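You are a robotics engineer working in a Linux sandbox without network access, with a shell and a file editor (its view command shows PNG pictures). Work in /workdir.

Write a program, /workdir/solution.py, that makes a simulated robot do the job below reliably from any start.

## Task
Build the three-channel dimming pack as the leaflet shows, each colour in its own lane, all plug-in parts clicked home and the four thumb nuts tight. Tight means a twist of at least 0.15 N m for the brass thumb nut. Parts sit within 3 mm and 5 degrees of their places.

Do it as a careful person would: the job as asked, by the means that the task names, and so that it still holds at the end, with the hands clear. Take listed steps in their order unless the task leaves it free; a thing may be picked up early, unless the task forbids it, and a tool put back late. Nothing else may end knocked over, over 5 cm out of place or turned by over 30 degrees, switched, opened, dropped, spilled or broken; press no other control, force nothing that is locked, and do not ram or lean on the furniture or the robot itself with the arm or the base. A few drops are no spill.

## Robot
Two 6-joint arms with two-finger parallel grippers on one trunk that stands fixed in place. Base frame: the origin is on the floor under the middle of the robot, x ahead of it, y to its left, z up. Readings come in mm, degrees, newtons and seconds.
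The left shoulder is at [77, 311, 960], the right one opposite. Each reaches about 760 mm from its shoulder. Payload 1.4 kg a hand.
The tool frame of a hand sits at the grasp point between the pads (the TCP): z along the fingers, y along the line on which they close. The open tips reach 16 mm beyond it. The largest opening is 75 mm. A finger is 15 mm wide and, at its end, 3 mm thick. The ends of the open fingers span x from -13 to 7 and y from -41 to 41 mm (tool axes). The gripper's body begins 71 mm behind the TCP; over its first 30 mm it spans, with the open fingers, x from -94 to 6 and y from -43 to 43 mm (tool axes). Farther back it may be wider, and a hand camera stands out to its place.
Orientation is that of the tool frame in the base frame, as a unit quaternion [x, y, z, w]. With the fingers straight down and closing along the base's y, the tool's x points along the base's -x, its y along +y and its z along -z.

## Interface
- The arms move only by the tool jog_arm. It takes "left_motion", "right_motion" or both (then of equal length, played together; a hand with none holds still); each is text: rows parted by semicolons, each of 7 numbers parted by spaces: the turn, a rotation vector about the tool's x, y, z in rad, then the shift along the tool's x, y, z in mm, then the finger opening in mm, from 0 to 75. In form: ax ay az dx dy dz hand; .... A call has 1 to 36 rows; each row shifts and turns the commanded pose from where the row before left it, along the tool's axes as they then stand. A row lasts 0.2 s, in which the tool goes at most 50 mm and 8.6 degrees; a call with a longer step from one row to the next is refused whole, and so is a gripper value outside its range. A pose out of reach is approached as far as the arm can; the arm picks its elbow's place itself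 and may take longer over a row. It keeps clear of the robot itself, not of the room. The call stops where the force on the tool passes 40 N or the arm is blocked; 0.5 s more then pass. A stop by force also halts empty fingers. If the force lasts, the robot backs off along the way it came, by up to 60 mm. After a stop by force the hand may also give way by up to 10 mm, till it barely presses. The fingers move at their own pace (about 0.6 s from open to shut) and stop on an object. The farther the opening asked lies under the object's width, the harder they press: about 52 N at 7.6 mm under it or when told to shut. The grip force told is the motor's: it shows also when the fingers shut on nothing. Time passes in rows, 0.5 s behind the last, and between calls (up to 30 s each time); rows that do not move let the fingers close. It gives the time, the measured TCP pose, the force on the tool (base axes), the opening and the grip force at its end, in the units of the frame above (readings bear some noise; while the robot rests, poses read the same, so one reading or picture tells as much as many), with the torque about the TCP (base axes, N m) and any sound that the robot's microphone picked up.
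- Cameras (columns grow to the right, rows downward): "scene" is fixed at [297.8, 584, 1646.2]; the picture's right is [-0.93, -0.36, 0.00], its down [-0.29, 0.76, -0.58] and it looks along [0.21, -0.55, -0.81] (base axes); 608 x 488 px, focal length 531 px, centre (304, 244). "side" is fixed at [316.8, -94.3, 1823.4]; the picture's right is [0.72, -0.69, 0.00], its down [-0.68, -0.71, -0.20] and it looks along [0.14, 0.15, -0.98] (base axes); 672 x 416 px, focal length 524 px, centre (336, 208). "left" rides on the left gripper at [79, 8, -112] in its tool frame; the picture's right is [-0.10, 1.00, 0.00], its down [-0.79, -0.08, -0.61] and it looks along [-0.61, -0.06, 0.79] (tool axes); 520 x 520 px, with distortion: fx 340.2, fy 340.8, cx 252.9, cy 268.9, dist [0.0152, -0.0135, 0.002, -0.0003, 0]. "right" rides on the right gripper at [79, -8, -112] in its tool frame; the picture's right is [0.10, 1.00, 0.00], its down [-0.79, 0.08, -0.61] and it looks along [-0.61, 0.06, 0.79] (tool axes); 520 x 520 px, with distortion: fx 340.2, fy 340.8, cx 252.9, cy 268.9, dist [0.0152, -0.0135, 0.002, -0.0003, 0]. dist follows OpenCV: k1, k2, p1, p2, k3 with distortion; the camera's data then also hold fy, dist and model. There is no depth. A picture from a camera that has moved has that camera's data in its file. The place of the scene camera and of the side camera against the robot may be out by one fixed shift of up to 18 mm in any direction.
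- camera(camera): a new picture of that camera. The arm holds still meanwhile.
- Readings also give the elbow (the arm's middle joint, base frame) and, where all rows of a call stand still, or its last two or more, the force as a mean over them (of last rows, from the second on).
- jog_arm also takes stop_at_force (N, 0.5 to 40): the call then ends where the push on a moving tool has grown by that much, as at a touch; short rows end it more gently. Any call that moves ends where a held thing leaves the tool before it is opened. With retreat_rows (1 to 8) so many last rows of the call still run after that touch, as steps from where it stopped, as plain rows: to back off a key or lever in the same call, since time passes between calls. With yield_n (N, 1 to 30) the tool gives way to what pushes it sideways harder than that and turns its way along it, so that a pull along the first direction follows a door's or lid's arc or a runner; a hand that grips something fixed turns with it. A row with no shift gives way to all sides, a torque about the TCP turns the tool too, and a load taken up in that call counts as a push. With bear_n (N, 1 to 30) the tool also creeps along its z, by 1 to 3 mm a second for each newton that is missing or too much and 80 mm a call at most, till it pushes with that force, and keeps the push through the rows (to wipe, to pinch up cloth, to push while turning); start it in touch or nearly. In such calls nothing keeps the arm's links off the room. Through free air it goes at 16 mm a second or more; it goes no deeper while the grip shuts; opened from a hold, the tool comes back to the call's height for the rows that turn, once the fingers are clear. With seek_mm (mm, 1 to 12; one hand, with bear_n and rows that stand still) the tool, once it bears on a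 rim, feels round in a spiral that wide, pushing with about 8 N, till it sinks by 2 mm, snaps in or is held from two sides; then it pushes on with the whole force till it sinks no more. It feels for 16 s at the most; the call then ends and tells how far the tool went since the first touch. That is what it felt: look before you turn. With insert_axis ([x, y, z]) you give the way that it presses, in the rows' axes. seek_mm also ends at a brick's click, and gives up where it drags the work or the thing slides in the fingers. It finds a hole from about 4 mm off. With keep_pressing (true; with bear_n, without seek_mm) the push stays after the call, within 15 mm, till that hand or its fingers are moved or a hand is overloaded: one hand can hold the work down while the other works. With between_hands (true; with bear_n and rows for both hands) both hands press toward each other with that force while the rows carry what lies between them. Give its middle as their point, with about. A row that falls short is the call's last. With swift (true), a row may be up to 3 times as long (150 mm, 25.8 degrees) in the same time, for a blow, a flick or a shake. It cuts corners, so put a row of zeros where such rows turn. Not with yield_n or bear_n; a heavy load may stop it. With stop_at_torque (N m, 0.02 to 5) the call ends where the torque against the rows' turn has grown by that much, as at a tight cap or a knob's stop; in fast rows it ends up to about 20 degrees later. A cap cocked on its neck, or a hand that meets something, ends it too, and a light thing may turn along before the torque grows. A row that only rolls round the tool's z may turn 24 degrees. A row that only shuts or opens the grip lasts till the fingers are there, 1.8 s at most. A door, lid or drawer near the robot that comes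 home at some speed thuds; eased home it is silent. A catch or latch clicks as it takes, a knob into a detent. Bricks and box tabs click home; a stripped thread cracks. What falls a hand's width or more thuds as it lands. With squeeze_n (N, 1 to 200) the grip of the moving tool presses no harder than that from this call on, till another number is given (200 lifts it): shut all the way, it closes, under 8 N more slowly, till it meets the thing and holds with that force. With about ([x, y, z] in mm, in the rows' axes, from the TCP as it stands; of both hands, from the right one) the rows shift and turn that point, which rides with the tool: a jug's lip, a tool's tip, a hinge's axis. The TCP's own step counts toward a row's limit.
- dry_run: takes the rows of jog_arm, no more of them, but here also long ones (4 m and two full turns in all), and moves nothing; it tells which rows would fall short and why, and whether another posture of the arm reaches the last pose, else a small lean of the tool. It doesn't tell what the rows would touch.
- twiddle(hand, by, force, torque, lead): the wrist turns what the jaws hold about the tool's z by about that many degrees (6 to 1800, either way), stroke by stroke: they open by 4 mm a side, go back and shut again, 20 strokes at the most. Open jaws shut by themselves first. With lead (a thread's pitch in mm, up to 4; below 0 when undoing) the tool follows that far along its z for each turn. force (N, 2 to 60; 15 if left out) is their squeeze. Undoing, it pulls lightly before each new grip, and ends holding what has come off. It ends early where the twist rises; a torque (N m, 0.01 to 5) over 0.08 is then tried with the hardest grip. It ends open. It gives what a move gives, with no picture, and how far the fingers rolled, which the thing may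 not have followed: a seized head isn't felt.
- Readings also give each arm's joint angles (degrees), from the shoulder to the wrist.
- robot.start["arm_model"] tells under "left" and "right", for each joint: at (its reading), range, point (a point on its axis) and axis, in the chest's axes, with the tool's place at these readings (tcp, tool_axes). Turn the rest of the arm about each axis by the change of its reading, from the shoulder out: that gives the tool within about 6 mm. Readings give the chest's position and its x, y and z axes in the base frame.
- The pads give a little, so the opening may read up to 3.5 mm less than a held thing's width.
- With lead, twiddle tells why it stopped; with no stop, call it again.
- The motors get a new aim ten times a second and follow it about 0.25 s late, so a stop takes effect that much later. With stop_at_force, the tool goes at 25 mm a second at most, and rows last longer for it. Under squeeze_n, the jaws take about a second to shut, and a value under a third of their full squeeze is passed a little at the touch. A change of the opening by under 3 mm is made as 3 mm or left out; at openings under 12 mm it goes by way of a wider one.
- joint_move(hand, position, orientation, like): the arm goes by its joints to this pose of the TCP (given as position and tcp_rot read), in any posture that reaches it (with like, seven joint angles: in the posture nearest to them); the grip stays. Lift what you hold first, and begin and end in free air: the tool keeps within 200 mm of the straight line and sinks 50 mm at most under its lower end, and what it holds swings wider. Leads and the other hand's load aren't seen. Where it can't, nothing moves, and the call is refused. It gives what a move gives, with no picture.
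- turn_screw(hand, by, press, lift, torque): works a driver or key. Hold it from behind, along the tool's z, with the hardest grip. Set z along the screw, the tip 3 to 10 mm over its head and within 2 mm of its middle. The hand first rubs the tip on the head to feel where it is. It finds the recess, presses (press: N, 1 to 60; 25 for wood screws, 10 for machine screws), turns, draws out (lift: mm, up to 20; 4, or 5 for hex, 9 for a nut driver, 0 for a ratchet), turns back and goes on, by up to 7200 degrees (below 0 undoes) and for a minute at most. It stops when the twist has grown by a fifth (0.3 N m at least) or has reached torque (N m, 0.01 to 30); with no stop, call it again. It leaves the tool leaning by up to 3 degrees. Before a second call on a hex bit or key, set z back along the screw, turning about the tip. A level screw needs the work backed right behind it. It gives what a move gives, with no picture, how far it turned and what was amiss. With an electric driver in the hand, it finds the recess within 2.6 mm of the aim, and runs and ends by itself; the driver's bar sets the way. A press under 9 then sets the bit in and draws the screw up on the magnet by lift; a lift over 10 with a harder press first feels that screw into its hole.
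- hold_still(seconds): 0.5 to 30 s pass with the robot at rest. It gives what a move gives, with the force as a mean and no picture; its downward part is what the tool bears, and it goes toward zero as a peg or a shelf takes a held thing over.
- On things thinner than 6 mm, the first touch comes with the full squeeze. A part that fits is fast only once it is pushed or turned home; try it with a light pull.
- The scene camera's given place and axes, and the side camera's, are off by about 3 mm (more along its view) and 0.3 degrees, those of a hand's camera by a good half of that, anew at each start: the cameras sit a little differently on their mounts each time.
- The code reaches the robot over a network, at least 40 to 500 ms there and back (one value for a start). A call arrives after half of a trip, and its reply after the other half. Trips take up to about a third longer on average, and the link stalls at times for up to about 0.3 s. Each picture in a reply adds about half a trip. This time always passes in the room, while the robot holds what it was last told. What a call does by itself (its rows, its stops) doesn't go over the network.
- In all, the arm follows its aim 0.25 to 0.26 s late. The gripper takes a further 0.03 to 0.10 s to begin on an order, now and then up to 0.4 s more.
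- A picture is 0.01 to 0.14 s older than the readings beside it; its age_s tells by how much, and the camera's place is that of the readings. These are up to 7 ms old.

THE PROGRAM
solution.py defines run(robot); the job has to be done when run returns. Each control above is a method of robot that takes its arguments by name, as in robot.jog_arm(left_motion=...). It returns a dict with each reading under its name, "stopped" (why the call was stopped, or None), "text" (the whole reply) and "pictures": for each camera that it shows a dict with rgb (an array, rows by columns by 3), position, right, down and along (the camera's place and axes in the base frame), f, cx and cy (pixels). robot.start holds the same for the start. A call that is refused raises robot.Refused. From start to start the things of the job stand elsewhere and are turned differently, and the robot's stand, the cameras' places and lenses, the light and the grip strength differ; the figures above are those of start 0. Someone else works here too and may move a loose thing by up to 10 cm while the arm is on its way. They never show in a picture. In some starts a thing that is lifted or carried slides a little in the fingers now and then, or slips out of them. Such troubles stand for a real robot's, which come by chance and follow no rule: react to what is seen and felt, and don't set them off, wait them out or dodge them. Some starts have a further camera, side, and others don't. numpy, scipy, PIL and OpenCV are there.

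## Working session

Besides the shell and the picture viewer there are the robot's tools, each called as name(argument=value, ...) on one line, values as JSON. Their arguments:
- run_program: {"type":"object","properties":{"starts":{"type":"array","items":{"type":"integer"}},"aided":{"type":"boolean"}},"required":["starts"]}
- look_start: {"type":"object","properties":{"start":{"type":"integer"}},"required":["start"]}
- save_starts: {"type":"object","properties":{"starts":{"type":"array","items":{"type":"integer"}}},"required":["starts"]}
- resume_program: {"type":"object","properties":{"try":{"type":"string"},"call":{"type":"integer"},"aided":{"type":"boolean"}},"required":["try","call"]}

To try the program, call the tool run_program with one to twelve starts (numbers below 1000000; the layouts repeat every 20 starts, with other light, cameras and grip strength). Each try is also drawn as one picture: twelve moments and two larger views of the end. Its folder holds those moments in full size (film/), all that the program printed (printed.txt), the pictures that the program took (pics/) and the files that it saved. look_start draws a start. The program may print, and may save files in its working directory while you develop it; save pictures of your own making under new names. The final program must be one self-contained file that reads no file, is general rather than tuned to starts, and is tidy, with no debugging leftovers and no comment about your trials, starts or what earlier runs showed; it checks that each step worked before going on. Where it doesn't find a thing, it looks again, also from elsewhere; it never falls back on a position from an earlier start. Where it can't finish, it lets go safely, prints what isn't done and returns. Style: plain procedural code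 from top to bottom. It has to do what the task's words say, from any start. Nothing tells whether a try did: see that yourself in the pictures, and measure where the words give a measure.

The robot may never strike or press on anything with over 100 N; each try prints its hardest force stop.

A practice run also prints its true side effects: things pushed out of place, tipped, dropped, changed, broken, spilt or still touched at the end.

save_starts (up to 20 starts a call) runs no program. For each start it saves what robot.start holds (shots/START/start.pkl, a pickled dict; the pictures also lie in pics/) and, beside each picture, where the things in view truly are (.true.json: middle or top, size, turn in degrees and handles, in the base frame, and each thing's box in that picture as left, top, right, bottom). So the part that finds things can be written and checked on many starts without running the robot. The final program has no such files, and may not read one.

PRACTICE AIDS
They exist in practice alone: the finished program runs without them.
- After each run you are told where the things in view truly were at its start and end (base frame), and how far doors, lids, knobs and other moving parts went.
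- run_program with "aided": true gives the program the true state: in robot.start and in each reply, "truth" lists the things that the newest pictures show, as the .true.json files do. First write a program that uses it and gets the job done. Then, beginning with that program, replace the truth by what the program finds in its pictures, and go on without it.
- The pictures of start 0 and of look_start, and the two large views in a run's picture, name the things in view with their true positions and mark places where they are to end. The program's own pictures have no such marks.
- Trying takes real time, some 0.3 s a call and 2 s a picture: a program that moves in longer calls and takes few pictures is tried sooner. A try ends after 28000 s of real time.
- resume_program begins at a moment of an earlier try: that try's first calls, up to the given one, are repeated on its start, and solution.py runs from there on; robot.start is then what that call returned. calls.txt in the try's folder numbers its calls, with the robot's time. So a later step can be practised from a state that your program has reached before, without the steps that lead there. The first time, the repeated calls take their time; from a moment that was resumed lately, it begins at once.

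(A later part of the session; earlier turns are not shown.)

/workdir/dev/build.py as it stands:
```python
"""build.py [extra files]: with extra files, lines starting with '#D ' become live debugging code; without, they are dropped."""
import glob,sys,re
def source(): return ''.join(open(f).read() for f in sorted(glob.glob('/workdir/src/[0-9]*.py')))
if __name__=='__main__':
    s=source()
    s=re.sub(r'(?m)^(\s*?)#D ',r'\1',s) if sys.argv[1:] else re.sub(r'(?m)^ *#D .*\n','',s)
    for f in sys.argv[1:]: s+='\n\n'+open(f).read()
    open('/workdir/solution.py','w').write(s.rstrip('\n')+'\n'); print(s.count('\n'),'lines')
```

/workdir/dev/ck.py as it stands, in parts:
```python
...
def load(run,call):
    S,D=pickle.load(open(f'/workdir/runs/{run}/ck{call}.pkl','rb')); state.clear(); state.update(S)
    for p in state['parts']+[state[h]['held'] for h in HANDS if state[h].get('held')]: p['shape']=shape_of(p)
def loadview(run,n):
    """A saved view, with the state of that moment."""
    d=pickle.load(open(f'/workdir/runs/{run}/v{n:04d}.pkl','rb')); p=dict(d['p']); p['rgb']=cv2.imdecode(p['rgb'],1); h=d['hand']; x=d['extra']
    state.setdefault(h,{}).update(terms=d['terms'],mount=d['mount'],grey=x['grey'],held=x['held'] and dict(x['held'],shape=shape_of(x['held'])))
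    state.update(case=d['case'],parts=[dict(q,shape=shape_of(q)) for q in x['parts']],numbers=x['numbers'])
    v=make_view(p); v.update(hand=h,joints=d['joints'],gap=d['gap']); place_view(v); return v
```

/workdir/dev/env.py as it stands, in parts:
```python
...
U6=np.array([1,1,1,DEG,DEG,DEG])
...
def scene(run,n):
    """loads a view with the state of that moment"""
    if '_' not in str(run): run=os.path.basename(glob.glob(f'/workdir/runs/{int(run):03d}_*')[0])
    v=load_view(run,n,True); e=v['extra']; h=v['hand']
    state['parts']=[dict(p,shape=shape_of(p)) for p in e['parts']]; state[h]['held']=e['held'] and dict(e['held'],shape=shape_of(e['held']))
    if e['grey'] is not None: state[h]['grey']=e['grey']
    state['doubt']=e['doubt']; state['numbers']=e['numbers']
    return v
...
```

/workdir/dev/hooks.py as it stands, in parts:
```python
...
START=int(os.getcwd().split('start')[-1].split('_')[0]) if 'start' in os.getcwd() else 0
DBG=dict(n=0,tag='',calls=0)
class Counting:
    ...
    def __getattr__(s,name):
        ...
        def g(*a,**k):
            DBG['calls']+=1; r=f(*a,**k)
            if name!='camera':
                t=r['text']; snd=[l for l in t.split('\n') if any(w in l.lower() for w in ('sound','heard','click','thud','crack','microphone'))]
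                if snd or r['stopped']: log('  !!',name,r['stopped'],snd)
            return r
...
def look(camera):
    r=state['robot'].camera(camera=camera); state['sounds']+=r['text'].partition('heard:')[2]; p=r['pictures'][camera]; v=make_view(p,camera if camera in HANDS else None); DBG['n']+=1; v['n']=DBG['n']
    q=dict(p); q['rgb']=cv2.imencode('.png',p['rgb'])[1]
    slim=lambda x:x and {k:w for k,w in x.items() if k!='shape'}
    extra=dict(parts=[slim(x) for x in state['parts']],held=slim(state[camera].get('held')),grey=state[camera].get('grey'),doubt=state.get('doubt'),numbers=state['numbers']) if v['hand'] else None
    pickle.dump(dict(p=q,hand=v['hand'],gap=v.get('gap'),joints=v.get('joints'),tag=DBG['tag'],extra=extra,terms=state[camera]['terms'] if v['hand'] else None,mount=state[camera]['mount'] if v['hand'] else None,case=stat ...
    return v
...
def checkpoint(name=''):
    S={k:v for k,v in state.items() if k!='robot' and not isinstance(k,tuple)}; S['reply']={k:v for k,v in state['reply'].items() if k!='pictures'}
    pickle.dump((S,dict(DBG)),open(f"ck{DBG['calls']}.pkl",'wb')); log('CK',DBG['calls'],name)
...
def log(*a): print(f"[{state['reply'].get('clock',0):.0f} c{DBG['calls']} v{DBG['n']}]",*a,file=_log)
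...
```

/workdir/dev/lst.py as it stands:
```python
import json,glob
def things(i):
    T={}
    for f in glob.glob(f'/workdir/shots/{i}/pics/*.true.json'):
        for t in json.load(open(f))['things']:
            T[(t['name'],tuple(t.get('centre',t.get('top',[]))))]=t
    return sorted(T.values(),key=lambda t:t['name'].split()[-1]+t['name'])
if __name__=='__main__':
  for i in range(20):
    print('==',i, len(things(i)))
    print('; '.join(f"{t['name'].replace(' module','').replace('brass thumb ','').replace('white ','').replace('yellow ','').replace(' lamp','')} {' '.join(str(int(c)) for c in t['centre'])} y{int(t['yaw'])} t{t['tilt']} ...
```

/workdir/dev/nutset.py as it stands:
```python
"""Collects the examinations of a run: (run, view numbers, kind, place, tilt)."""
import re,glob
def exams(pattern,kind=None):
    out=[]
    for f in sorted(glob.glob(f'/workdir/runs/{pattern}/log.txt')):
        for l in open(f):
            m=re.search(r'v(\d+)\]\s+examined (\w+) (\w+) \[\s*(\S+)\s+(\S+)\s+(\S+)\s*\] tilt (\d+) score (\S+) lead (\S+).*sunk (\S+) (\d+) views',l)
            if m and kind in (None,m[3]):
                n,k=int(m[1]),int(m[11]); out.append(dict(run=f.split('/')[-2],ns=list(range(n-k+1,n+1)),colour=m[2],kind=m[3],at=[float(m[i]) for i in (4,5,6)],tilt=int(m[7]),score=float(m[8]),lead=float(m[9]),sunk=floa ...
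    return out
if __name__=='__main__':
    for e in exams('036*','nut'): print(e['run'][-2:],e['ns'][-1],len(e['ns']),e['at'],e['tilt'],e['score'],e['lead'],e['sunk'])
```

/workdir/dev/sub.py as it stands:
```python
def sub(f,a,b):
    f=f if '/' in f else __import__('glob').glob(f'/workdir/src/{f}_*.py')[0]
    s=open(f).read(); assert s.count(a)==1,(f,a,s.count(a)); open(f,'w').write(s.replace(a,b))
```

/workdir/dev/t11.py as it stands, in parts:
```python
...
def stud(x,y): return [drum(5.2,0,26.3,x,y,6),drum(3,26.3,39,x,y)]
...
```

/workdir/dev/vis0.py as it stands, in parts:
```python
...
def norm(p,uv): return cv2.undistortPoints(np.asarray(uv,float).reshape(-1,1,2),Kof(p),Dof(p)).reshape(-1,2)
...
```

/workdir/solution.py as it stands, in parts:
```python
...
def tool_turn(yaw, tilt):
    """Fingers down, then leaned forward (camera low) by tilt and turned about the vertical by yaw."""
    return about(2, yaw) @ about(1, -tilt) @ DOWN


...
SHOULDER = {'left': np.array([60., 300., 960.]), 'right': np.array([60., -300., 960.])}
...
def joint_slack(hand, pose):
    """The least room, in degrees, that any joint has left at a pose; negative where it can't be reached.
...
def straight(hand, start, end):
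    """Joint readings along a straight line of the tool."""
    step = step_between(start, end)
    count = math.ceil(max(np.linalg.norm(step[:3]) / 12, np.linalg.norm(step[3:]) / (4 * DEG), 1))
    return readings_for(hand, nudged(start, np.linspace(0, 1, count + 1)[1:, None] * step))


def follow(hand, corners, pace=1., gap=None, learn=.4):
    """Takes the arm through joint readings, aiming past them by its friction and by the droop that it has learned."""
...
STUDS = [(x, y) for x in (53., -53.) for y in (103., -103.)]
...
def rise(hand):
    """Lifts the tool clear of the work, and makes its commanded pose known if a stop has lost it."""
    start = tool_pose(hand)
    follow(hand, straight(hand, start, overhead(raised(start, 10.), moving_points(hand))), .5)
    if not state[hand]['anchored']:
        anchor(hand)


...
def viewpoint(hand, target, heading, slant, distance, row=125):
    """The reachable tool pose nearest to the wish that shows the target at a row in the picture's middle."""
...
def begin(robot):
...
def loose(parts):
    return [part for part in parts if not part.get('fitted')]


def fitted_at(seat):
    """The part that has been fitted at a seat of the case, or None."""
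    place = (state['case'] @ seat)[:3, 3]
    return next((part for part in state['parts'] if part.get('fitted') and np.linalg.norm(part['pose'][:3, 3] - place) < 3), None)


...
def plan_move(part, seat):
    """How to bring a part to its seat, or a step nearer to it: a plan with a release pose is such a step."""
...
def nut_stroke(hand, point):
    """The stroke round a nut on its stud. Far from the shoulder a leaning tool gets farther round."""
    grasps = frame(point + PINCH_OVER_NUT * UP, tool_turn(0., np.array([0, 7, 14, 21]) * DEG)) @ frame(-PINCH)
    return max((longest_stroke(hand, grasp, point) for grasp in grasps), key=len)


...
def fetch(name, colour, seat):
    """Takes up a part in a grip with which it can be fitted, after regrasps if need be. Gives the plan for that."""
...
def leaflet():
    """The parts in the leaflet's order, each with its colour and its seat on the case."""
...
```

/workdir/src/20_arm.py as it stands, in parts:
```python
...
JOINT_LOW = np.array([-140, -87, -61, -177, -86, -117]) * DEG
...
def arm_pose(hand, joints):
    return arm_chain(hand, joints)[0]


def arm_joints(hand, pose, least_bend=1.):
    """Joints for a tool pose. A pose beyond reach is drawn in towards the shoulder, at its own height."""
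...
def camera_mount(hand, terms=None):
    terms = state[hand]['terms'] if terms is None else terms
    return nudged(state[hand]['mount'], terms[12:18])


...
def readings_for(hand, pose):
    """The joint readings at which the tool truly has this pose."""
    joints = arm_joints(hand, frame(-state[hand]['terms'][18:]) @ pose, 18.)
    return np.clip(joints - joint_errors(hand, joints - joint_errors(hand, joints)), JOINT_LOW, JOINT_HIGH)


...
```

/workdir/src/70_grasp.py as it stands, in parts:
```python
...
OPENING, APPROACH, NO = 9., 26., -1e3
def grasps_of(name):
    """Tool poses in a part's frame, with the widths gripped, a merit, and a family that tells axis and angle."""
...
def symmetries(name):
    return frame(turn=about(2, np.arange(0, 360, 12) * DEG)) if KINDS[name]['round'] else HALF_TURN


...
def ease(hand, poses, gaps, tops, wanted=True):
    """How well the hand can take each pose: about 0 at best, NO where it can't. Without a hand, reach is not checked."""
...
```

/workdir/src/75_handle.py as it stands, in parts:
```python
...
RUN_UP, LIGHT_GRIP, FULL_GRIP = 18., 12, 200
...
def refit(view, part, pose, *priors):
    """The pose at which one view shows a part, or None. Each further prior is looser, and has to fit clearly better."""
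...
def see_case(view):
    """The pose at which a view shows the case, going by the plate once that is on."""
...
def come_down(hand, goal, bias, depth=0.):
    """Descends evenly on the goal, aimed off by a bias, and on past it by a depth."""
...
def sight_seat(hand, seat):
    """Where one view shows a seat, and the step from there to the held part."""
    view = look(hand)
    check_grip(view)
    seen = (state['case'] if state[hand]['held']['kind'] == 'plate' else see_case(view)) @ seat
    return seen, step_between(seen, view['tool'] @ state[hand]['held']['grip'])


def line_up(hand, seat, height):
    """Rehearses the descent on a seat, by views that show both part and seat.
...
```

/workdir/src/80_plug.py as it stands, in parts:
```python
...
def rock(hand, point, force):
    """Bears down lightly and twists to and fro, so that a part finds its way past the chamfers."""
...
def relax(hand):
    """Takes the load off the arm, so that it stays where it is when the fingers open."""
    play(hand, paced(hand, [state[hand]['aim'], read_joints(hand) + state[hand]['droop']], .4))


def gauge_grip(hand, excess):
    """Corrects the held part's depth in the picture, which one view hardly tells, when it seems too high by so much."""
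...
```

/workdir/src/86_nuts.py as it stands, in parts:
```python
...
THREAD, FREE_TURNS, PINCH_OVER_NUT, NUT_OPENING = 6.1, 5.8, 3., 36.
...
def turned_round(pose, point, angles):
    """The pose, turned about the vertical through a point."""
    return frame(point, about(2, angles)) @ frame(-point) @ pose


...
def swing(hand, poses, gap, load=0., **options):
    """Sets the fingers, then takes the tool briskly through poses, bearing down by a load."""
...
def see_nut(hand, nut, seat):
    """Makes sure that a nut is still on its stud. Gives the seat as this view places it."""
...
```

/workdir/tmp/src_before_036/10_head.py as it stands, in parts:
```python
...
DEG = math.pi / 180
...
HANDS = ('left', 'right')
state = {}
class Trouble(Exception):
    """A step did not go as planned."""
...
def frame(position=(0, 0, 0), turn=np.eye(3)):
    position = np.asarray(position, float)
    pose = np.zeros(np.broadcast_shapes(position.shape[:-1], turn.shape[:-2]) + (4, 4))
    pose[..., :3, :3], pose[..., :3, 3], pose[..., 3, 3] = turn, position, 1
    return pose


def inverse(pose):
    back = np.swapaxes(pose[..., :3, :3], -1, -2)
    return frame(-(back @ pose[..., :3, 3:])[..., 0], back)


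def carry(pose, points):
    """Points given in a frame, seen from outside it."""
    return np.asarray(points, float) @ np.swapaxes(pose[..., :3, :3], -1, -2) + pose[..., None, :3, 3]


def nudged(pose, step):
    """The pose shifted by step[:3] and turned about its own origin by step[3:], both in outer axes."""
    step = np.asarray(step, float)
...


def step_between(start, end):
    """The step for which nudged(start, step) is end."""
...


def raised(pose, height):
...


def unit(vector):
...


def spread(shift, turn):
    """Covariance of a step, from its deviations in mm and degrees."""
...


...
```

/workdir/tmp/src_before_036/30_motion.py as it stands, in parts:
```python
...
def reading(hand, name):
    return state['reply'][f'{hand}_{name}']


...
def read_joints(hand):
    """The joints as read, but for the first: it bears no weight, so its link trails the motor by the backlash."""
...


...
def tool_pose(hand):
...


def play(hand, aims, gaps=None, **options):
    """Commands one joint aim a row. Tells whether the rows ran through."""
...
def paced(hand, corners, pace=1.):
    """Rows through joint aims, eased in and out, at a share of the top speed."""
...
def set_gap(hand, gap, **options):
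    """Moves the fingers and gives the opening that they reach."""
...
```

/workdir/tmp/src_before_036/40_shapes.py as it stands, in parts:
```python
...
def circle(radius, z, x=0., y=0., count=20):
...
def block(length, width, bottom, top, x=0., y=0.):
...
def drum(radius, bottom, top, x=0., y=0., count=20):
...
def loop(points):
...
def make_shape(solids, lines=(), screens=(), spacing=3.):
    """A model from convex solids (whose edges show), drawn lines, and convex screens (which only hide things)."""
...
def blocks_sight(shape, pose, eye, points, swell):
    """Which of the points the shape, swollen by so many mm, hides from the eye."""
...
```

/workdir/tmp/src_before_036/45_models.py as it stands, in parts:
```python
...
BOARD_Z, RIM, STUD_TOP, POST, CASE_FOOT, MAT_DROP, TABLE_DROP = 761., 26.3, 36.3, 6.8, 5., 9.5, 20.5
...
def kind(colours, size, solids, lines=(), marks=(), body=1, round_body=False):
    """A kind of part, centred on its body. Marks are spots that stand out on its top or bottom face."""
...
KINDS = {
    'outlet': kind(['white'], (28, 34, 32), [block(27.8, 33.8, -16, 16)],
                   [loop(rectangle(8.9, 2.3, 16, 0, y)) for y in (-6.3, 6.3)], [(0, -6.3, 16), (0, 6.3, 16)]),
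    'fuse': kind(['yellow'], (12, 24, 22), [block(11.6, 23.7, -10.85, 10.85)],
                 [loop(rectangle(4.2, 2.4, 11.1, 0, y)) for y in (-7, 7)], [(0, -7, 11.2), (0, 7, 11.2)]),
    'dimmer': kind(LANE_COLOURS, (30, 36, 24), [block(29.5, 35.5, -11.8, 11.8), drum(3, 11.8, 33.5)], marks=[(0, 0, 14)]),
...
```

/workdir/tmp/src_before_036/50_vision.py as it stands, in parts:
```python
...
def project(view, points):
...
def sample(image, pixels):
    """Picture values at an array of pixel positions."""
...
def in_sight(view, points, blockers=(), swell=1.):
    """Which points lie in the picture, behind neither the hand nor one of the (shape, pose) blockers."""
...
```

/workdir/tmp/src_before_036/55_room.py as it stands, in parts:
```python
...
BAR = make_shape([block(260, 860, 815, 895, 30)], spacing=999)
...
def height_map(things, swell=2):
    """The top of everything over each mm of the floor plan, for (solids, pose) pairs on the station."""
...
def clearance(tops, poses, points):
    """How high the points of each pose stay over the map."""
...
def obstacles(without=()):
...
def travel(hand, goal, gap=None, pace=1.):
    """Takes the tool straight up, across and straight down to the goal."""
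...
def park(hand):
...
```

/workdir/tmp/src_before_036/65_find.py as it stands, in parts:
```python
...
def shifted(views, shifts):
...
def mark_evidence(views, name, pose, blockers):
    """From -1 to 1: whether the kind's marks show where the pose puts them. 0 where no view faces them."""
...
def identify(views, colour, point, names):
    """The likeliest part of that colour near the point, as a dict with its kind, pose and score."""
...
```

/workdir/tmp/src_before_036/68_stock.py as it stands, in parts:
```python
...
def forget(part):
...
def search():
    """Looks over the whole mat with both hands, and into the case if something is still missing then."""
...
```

```bash
cd /workdir/dev; cat > t45.py <<'EOF'
from ck import *
rows=[]
for f in sorted(glob.glob('/workdir/runs/036*/log.txt')):
    L=[l for l in open(f) if 'NUT LANDED' in l or 'nut turns' in l]; run=f.split('/')[-2]
    for a,b in zip(L,L[1:]):
        if 'LANDED' in a and 'turns' in b and 'False' not in b and float(b.split('[')[-1].strip(' ]\n').split()[2])>2.5:
            rows.append((run,int(re.search(r' v(\d+)',a)[1])))
out=[]
for run,n in rows:
    state['setbacks']=0; v=loadview(run,n); h=v['hand']; seen=see_case(v); part=state[h]['held']; res=[]
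    for r,half in ((11.9,4.5),(11.7,4.5),(11.55,4.5),(11.4,4.5)):
        KINDS['nut']=kind(['yellow'], (24, 24, 9), [drum(r, -half, half, count=28), drum(7.1, -8.5, -half)],[loop(circle(3.6, z, count=12)) for z in (-8.5, half)], [(0, 0, 4.5), (0, 0, -8.5)], 2, True)
        part['shape']=KINDS['nut']['shape']; p=v['tool']@part['grip']
        for _ in range(2):
            q=refit(v,part,p,spread(4,1)); p=p if q is None else q
        res.append(p[2,3]-seen[2,3]-RIM-3-8.5)
    out.append(res); print(run[-2:],n,h,np.array(res))
print(np.median(out,0),np.std(out,0))
EOF
python3 t45.py; grep -h TOUCH ../runs/036*/log.txt | awk '{for(i=1;i<=NF;i++) if($i=="excess") print $5,$(i+1)}' | python3 -c "
import sys,numpy as np,collections
D=collections.defaultdict(list)
for l in sys.stdin: k,v=l.split(); D[k].append(float(v))
for k in D: print(k,len(D[k]),np.percentile(D[k],[0,10,50,90,100]))"
```

```text
40 233 left [6.65 8.08 8.99 9.94]
40 247 right [6.51 7.41 7.91 8.46]
40 261 left [ 7.53  8.93 10.04 11.13]
40 282 right [4.85 6.41 7.51 8.63]
41 264 left [5.55 7.15 8.38 9.48]
41 307 right [3.83 6.01 7.68 9.34]
41 392 left [6.93 8.48 8.9  8.99]
41 411 right [ 5.95  7.91  9.31 10.73]
45 227 left [6.96 8.08 9.03 9.59]
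45 240 right [4.39 6.15 7.55 9.13]
45 253 left [ 7.    8.41  9.51 10.6 ]
45 288 right [4.22 6.4  7.95 9.49]
47 231 left [ 6.69  8.02  9.18 10.34]
47 251 right [3.76 5.44 6.77 8.15]
47 264 left [ 3.6   5.35  9.56 11.13]
47 319 right [5.5  7.21 8.59 9.91]
49 381 left [6.96 7.76 8.45 9.28]
52 374 left [6.53 7.63 8.48 9.4 ]
52 388 right [4.27 6.21 7.63 9.12]
52 414 left [7.21 7.95 8.89 9.99]
53 262 right [7.22 8.15 8.79 9.69]
53 276 right [5.27 7.1  8.32 9.8 ]
53 433 left [ 4.07  6.22  7.97 11.28]
56 343 left [4.69 6.53 8.13 9.52]
56 437 right [4.01 5.72 7.36 9.31]
56 451 left [ 6.38  7.82  8.99 10.16]
56 538 left [ 8.83  9.27  9.87 10.2 ]
59 256 left [6.89 7.63 8.29 9.1 ]
59 269 right [4.38 6.23 7.66 9.14]
59 316 left [5.22 7.16 8.29 9.98]
59 347 left [ 8.44  9.52 10.06 10.58]
[5.95 7.41 8.45 9.59] [1.43 1.09 0.82 0.76]
outlet 30 [-1.8  -1.11  0.1   1.4   1.6 ]
fuse 30 [-1.5  -1.5  -0.4   0.61  0.9 ]
dimmer 32 [-2.6  -2.   -1.05 -0.11  1.9 ]
lens 18 [-5.9  -4.84 -0.05  1.73  1.8 ]
knob 18 [-6.6  -3.77  0.85  1.4   2.  ]
```

```bash
cd /workdir/dev; cp -r ../src ../tmp/src_before_037; cat > e37.py <<'EOF'
from sub import sub
sub('20','''JOINT_LOW = np.array([-140, -87, -61, -177, -86, -117]) * DEG
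JOINT_HIGH = np.array([140, 117, 84, -3, 86, 117]) * DEG''','''JOINT_LOW = np.array([-139, -82, -61, -173, -83, -111.8]) * DEG
JOINT_HIGH = np.array([139, 112, 80, -6.6, 83, 111.8]) * DEG''')
sub('30','''    arm.update(aim=arm_joints(hand, poses[-1]), gap=gaps[-1])
''','''        arm['anchored'] &= 'out of reach' not in state['reply']['text']
    arm.update(aim=arm_joints(hand, poses[-1]), gap=gaps[-1])
''')
sub('30','''    joints = np.clip(read_joints(hand) + state[hand]['droop'], JOINT_LOW + 2 * DEG, JOINT_HIGH - 2 * DEG)
''','''    #D log('    anchor',hand,state[hand]['droop']/DEG)
    joints = np.clip(read_joints(hand), JOINT_LOW + DEG, JOINT_HIGH - DEG)
''')
sub('30',"state[hand].update(aim=joints, anchored=True)","state[hand].update(aim=joints, droop=np.zeros(6), anchored=True)")
sub('55','''    """Shifts the commanded pose by a small step, taking up the first joint's backlash."""
    arm = state[hand]
    aim = arm_joints(hand, nudged(arm_pose(hand, arm['aim']), step))
''','''    """Shifts the commanded pose by a small step, if the joints have room, taking up the first one's backlash."""
    arm = state[hand]
    aim = arm_joints(hand, nudged(arm_pose(hand, arm['aim']), step))
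    if (aim < JOINT_LOW).any() or (aim > JOINT_HIGH).any():
        return
''')
sub('55','''    """Clears the other arm away so that this one can work."""
    park(HANDS[1 - HANDS.index(hand)])
''','''    """Clears the other arm away so that this one can work, from a commanded pose that is made known anew."""
    park(HANDS[1 - HANDS.index(hand)])
    state[hand]['anchored'] = False
''')
sub('55',"""for x, z in ((90, -100), (104, -118), (70, -114), (50, -116), (28, -116)) for y in (-20, -7, 7, 20)]""",
"""for x, z in ((90, -100), (104, -118), (109, -128), (70, -114), (50, -116), (28, -116))
              for y in (-27, -9, 9, 27)]""")
sub('55','''    """Table, mat, wall, cloth, leaflet, the rack that the plate comes on, and the case."""''','''    """Table, mat, wall, cloth, leaflet, the rack that the plate comes on, the robot's bar, and the case."""''')
sub('55','''state['station']),
            ([block(132''','''state['station']), ([BAR], np.eye(4)),
            ([block(132''')
sub('55',"BAR = make_shape([block(260, 860, 815, 895, 30)], spacing=999)","BAR = block(260, 860, 815, 862, 30)")
sub('55',"blocks_sight(BAR, np.eye(4), np.array(target, float), (poses[order] @ mount)[:, :3, 3], 15)]","blocks_sight(make_shape([], [BAR], [BAR]), raised(np.eye(4), 30), np.array(target, float),\n                                (poses[order] @ mount)[:, :3, 3], 15)]")
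sub('65',"obstacles()[2:]","obstacles()[3:]")
sub('70','''def ways_to_take(name, pose, tops):''','''def hidden(hand, poses, tops):
    """Whether something stands between each grasp point and the camera of the hand that hovers over it."""
    eyes = (raised(poses, APPROACH) @ camera_mount(hand))[..., :3, 3]
    sight = np.moveaxis(np.linspace(poses[..., :3, 3], eyes, 16)[2:], 0, -2)
    return clearance(tops, np.eye(4), sight) < 0


def ways_to_take(name, pose, tops):''')
sub('70','''    grasps, turns = grasps_of(name), symmetries(name)[:, None]
    whim = .3 * min(state['setbacks'], 3) * np.random.default_rng(state['setbacks']).normal(size=(2, 80))
    return {hand: ease(hand, pose @ turns @ grasps['poses'], grasps['widths'] + OPENING, tops)
            + whim[k, (grasps['families'] + 180) // 20] for k, hand in enumerate(HANDS)}
''','''    grasps, ways = grasps_of(name), {}
    poses = pose @ symmetries(name)[:, None] @ grasps['poses']
    whims = .3 * min(state['setbacks'], 3) * np.random.default_rng(state['setbacks']).normal(size=(2, 80))
    for hand, whim in zip(HANDS, whims):
        ways[hand] = ease(hand, poses, grasps['widths'] + OPENING, tops) + whim[(grasps['families'] + 180) // 20]
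        able = ways[hand] > NO / 2
        ways[hand][able] -= 1.5 * hidden(hand, poses[able], tops)
    return ways
''')
sub('75','''    pose = refit(look(hand), part, part['pose'], doubt)
    forget(part)
    if pose is None:
        raise Trouble(f'the {part["kind"]} is no longer there')
''','''    view = look(hand)
    pose = refit(view, part, part['pose'], doubt)
    forget(part)
    if pose is None and not hidden(hand, part['pose'] @ hold, height_map(obstacles())):
        raise Trouble(f'the {part["kind"]} is no longer there')
    pose = part['pose'] if pose is None else pose
    if part['kind'] in KINDS and KINDS[part['kind']]['round']:
        pose = frame(along_sight(view['camera'], pose, -.8 * (pose - part['pose'])[2, 3])) @ pose
''')
sub('75','''def check_grip(view''','''def along_sight(camera, pose, height):
    """The shift along a camera's line of sight that raises a pose by so much."""
    sight = unit((pose - camera)[:3, 3])
    return height * sight / min(sight[2], -.4)


def check_grip(view''')
sub('80','''    sight = unit((tool @ (part['grip'] - camera_mount(hand)))[:3, 3])
    shift = -np.clip(excess, -7, 7) * sight / sight[2]
''','''    shift = along_sight(tool @ camera_mount(hand), tool @ part['grip'], -np.clip(excess, -7, 7))
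''')
sub('65','''def ground_under(point):''','''def boss_evidence(views, pose, blockers):
    """From -1 to 1: whether a level nut's top is as plain, or as broken by the boss, as the pose has it."""
    face, contrasts = pose[:3, 3] + np.vstack([circle(radius, 4.5, count=24) for radius in (6, 8, 10)]), []
    for view in views:
        seen = in_sight(view, face, blockers)
        if abs(pose[2, 2]) > .93 and seen.mean() > .6:
            shades = np.log(sample(view['image'], project(view, face))[seen].sum(-1) + 20)
            contrasts.append(np.ptp(np.percentile(shades, (8, 92))))
    return float(np.clip((.29 - min(contrasts, default=.29)) / .12, -1, 1) * np.sign(pose[2, 2]))


def ground_under(point):''')
sub('65','''            marks = mark_evidence(shifted(views, shifts + fit['shifts']), name, fit['pose'], others)
''','''            aligned = shifted(views, shifts + fit['shifts'])
            marks = mark_evidence(aligned, name, fit['pose'], others)
            if name == 'nut':
                marks += boss_evidence(aligned, fit['pose'], others)
''')
sub('86','''    seen, bias = line_up(hand, seat, THREAD + 4.5)
    for _ in range(6):
        come_down(hand, raised(seen, THREAD + 4.5) @ inverse(nut['grip']), bias, 7.)
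        rock(hand, seen[:3, 3], 3.)
        seen, off = sight_seat(hand, seat)
        #D log('  NUT LANDED',off/U6,'stroke',len(stroke))
        if np.linalg.norm(off[:2]) > 1.8:
            bias[:2] -= .6 * np.clip(off[:2], -3, 3)
            continue
        swing(hand, turned_round(tool_pose(hand), (tool_pose(hand) @ nut['grip'])[:3, 3], angles), 0., 3.)
        del state[hand]['held'], nut['grip']
        nut.update(pose=state['case'] @ seat, fitted=True, hand=hand, turns=-angles[-1] / (2 * math.pi))
        state['parts'].append(nut)
        return set_gap(hand, NUT_OPENING)
    raise Trouble('the nut could not be set on its stud')
''','''    seen, bias = line_up(hand, seat, THREAD + 4.5)
    for aim in [np.zeros(3)] * 4 + [*circle(1.3, 0, count=7)[[0, 3, 6, 2, 5, 1, 4]]]:
        goal = frame(aim) @ raised(seen, THREAD + 4.5) @ inverse(nut['grip'])
        if not state[hand]['anchored']:
            travel(hand, raised(goal, RUN_UP))
        come_down(hand, goal, bias, 10.)
        rock(hand, seen[:3, 3], 3.)
        seen, off = sight_seat(hand, seat)
        #D log('  NUT LANDED',off/U6,'stroke',len(stroke),'aim',aim[:2])
        off[:3] += gauge_grip(hand, off[2] - THREAD - .3)
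        bias[:2] -= .6 * np.clip(off[:2] - aim[:2], -3, 3)
        #D log('    gauged',off[:3])
        if np.linalg.norm(off[:2]) > 1.6 + np.linalg.norm(aim):
            continue
        poses = turned_round(tool_pose(hand), (tool_pose(hand) @ nut['grip'])[:3, 3], angles)
        swing(hand, poses, 0., 3.)
        if holds(hand):
            del state[hand]['held'], nut['grip']
            nut.update(pose=state['case'] @ seat, fitted=True, hand=hand, turns=-angles[-1] / (2 * math.pi))
            state['parts'].append(nut)
            return set_gap(hand, NUT_OPENING)
        swing(hand, raised(poses[::-1], 12.), 0.)
    raise Trouble('the nut could not be set on its stud')
''')
sub('86','''def start_nut(plan):''','''def holds(hand):
    """Pulls lightly at what the fingers grip, and tells whether it stays down."""
    start = tool_pose(hand)
    aim = readings_for(hand, raised(start, 11.)) + state[hand]['droop']
    play(hand, [*paced(hand, [state[hand]['aim'], aim], .3), aim])
    risen = (tool_pose(hand) - start)[2, 3]
    #D log('  PULL',step_between(start,tool_pose(hand))/U6,reading(hand,'wrist_force'),reading(hand,'finger_gap'))
    relax(hand)
    return risen < 4.


def start_nut(plan):''')
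sub('86','''def see_nut(hand, nut, seat):
    """Makes sure that a nut is still on its stud. Gives the seat as this view places it."""
    view = look(hand)
    seen = see_case(view) @ seat
    pose = refit(view, nut, raised(seen, max(THREAD - nut['turns'], 0)), spread((.7, .7, 2), 1))
    #D log('  nut turns %.2f'%nut['turns'],pose is not None and step_between(seen,pose)[:3])
    if pose is None:
        forget(nut)
        raise Trouble('the nut is not on its stud')
    return seen


''','')
sub('86','''    if set_gap(hand, 0., squeeze_n=FULL_GRIP) < KINDS['nut']['size'][0] - 4.5:
        raise Trouble('the fingers missed the nut')
''','''    set_gap(hand, 0., squeeze_n=FULL_GRIP)
''')
sub('86','''    for count in range(70 * (steps > 0)):
''','''    if steps < 1:
        raise Trouble('the nut is out of reach')
    for count in itertools.takewhile(lambda _: nut['turns'] < MOST_TURNS, itertools.count()):
''')
sub('86','''            seen = see_nut(hand, nut, seat)
''','''            seen = see_case(look(hand)) @ seat
            #D v=look(hand); q=refit(v,nut,raised(seen,max(THREAD-nut['turns'],0)),spread((.7,.7,2),1)); log('  nut turns %.2f'%nut['turns'],q is not None and step_between(seen,q)[:3])
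''')
sub('86','''        if not swing(hand, poses[:steps + 1], 0., 2., squeeze_n=LIGHT_GRIP):
            set_gap(hand, NUT_OPENING)
            nut['turns'] = max(nut['turns'], FREE_TURNS)
''','''        if not swing(hand, poses[:steps + 1], 0., 2., squeeze_n=LIGHT_GRIP):
            set_gap(hand, NUT_OPENING)
            nut['turns'] = max(nut['turns'], FREE_TURNS)
        elif reading(hand, 'finger_gap') < KINDS['nut']['size'][0] / 2:
            break
''')
sub('86','''    raise Trouble('the nut did not get tight')''','''    forget(nut)
    raise Trouble('the nut did not get tight')''')
sub('86',"THREAD, FREE_TURNS, PINCH_OVER_NUT, NUT_OPENING = 6.1, 5.8, 3., 36.","THREAD, FREE_TURNS, MOST_TURNS, PINCH_OVER_NUT, NUT_OPENING = 6.1, 5.8, 13., 3., 36.")
EOF
python3 e37.py; python3 - <<'EOF'
import re
s=open('/workdir/dev/hooks.py').read()
s=s.replace("if snd or r['stopped']: log('  !!',name,r['stopped'],snd)","snd+=[l[:200] for l in t.split('\\n') if 'out of reach' in l]\n                if snd or r['stopped']: log('  !!',name,r['stopped'],snd)")
open('/workdir/dev/hooks.py','w').write(s)
EOF
cat > t46.py <<'EOF'
from env import *
from nutset import exams
state['setbacks']=0
UPSIDE={('41',320),('52',484),('53',319),('53',361),('53',413),('56',420),('57',234)}
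for e in exams('036*','nut'):
    V=[scene(e['run'],n) for n in e['ns']]
    ck=sorted(glob.glob(f"/workdir/runs/{e['run']}/ck*.pkl"),key=os.path.getmtime)[-1]; state['station']=pickle.load(open(ck,'rb'))[0]['station']
    pt=carry(state['case'],[e['at']])[0]; p=identify(V[:3],'yellow',pt,['nut']); t=math.acos(np.clip(p['pose'][2,2],-1,1))/DEG
    up=(e['run'][-2:],e['ns'][-1]) in UPSIDE
    if up or abs(t-e['tilt'])>15 or p['lead']<.2: print(e['run'][-2:],e['ns'][-1],'UPSIDE' if up else '',e['tilt'],'%.0f'%t,'lead %.2f was %.2f score %.2f'%(p['lead'],e['lead'],p['score']))
EOF
time python3 t46.py
```

```text
40 277  1 35 lead 0.07 was 0.47 score -0.06
41 299  1 0 lead 0.20 was 0.18 score 0.77
41 320 UPSIDE 179 179 lead 0.35 was 0.05 score 0.98
52 484 UPSIDE 0 180 lead 0.31 was 0.05 score 0.86
53 319 UPSIDE 1 180 lead 0.19 was 0.11 score 0.76
53 361 UPSIDE 0 180 lead 0.29 was 0.05 score 0.71
53 413 UPSIDE 180 179 lead 0.31 was 0.03 score 0.69
53 545  90 90 lead 0.16 was 0.21 score 0.35
53 571  90 90 lead 0.17 was 0.22 score 0.38
56 390  90 90 lead 0.20 was 0.20 score 0.37
56 420 UPSIDE 180 180 lead 0.40 was 0.10 score 0.88
56 460  90 90 lead 0.16 was 0.16 score 0.34
56 486  90 90 lead 0.14 was 0.14 score 0.31
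57 234 UPSIDE 0 178 lead 0.20 was 0.18 score 0.64
59 47  32 32 lead 0.08 was 0.22 score 0.71
59 325  32 32 lead 0.07 was 0.22 score 0.77
59 329  32 32 lead 0.08 was 0.20 score 0.75
real	0m24.861s
user	0m24.020s
sys	0m0.524s
```

```bash
cd /workdir/dev; cat > x7.py <<'EOF'
import resource
TIME_LIMIT = 1700.
_persist=persist
def persist(step,*a):
    c=DBG['calls']; ok=_persist(step,*a)
    if DBG['calls']>c: checkpoint(('DONE ' if ok else 'FAILED ')+step.__name__+' '+' '.join(x for x in a if isinstance(x,str)))
    return ok
_swing=swing
def swing(hand,poses,gap,load=0.,**o):
    if load==3. and START%2: log('  before stroke:'); holds(hand); _swing(hand,poses[:2],gap,3.)
    return _swing(hand,poses,gap,load,**o)
def only_start(name,colour,seat):
    start_nut(fetch(name,colour,seat)); nut=fitted_at(seat); hand=nut['hand']
    follow(hand,straight(hand,tool_pose(hand),raised(tool_pose(hand),6.)),.3)
    v=look(hand); seen=see_case(v)@seat; q=refit(v,nut,raised(seen,5.7),spread((.7,.7,2),1)); log('  nut turns',q is not None and step_between(seen,q)[:3]); rise(hand)
def run(robot):
    robot=Counting(robot); steps=leaflet()[9:14]
    try:
        DBG['tag']='cal'; begin(robot)
        if not (persist(locate_case) and all(persist(calibrate, hand) for hand in HANDS)): return
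        DBG['tag']='work'
        persist(search); persist(draw_case_near); persist(fit_part,*steps.pop(0))
        while steps and persist(only_start, *steps[0]): steps.pop(0)
        log('ALL DONE' if not steps else 'NOT DONE %d'%len(steps))
    except Exception: log('CRASH',traceback.format_exc()); checkpoint('crash'); return
    persist(withdraw)
EOF
cd ..; python3 dev/build.py dev/hooks.py dev/x7.py; python3 -m pyflakes solution.py | head; cd dev; cat > t47.py <<'EOF'
from ck import *
load('036_start49',1166); state['setbacks']=0
for p in loose(state['parts']):
    if p['kind']=='nut':
        t=time.time(); plan=plan_move(p,state['case']@leaflet()[10][2]); print(plan and (plan['hand'],plan['score'],'seat' in plan),time.time()-t)
print(viewpoint('left',state['case'][:3,3],0.,.3,300))
for h in HANDS:
  for x,y in STUDS: print(h,len(nut_stroke(h,carry(state['case'],[[x,y,38]])[0])),end=' ')
for h,side in (('left',1),('right',-1)): print(joint_slack(h,frame(SHOULDER[h] + [205, side * 115, 50], tool_turn(side * 20 * DEG, 0))))
EOF
python3 t47.py
```

```text
2264 lines
('left', np.float64(1.234116497540616), True) 0.9718172550201416
('left', np.float64(1.2860610729700839), True) 0.9734387397766113
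('left', np.float64(1.300000951162485), True) 0.9364049434661865
('left', np.float64(2.356508956222837), False) 1.4148643016815186
(array([[ -0.94,   0.  ,   0.35, 350.33],
       [  0.  ,   1.  ,   0.  , -91.32],
       [ -0.35,   0.  ,  -0.94, 928.99],
       [  0.  ,   0.  ,   0.  ,   1.  ]]), np.float64(0.3108652381980153))
left 31 left 0 left 31 left 0 right 31 right 31 right 31 right 31 -0.3237751436283367
3.144924315515407
python3.13: No module named pyflakes
```

```bash
cd /workdir/dev; python3 - <<'EOF'
from sub import sub
sub('55',"[205, side * 115, 50]","[205, side * 115, 25]")
EOF
sed -i 's/115, 50\]/115, 25]/' t47.py; python3 t47.py | tail -2; cd ..; python3 dev/build.py dev/hooks.py dev/x7.py
```

```text
left 31 left 0 left 31 left 0 right 31 right 31 right 31 right 31 5.3859339585673585
8.838316007472661
2264 lines
```

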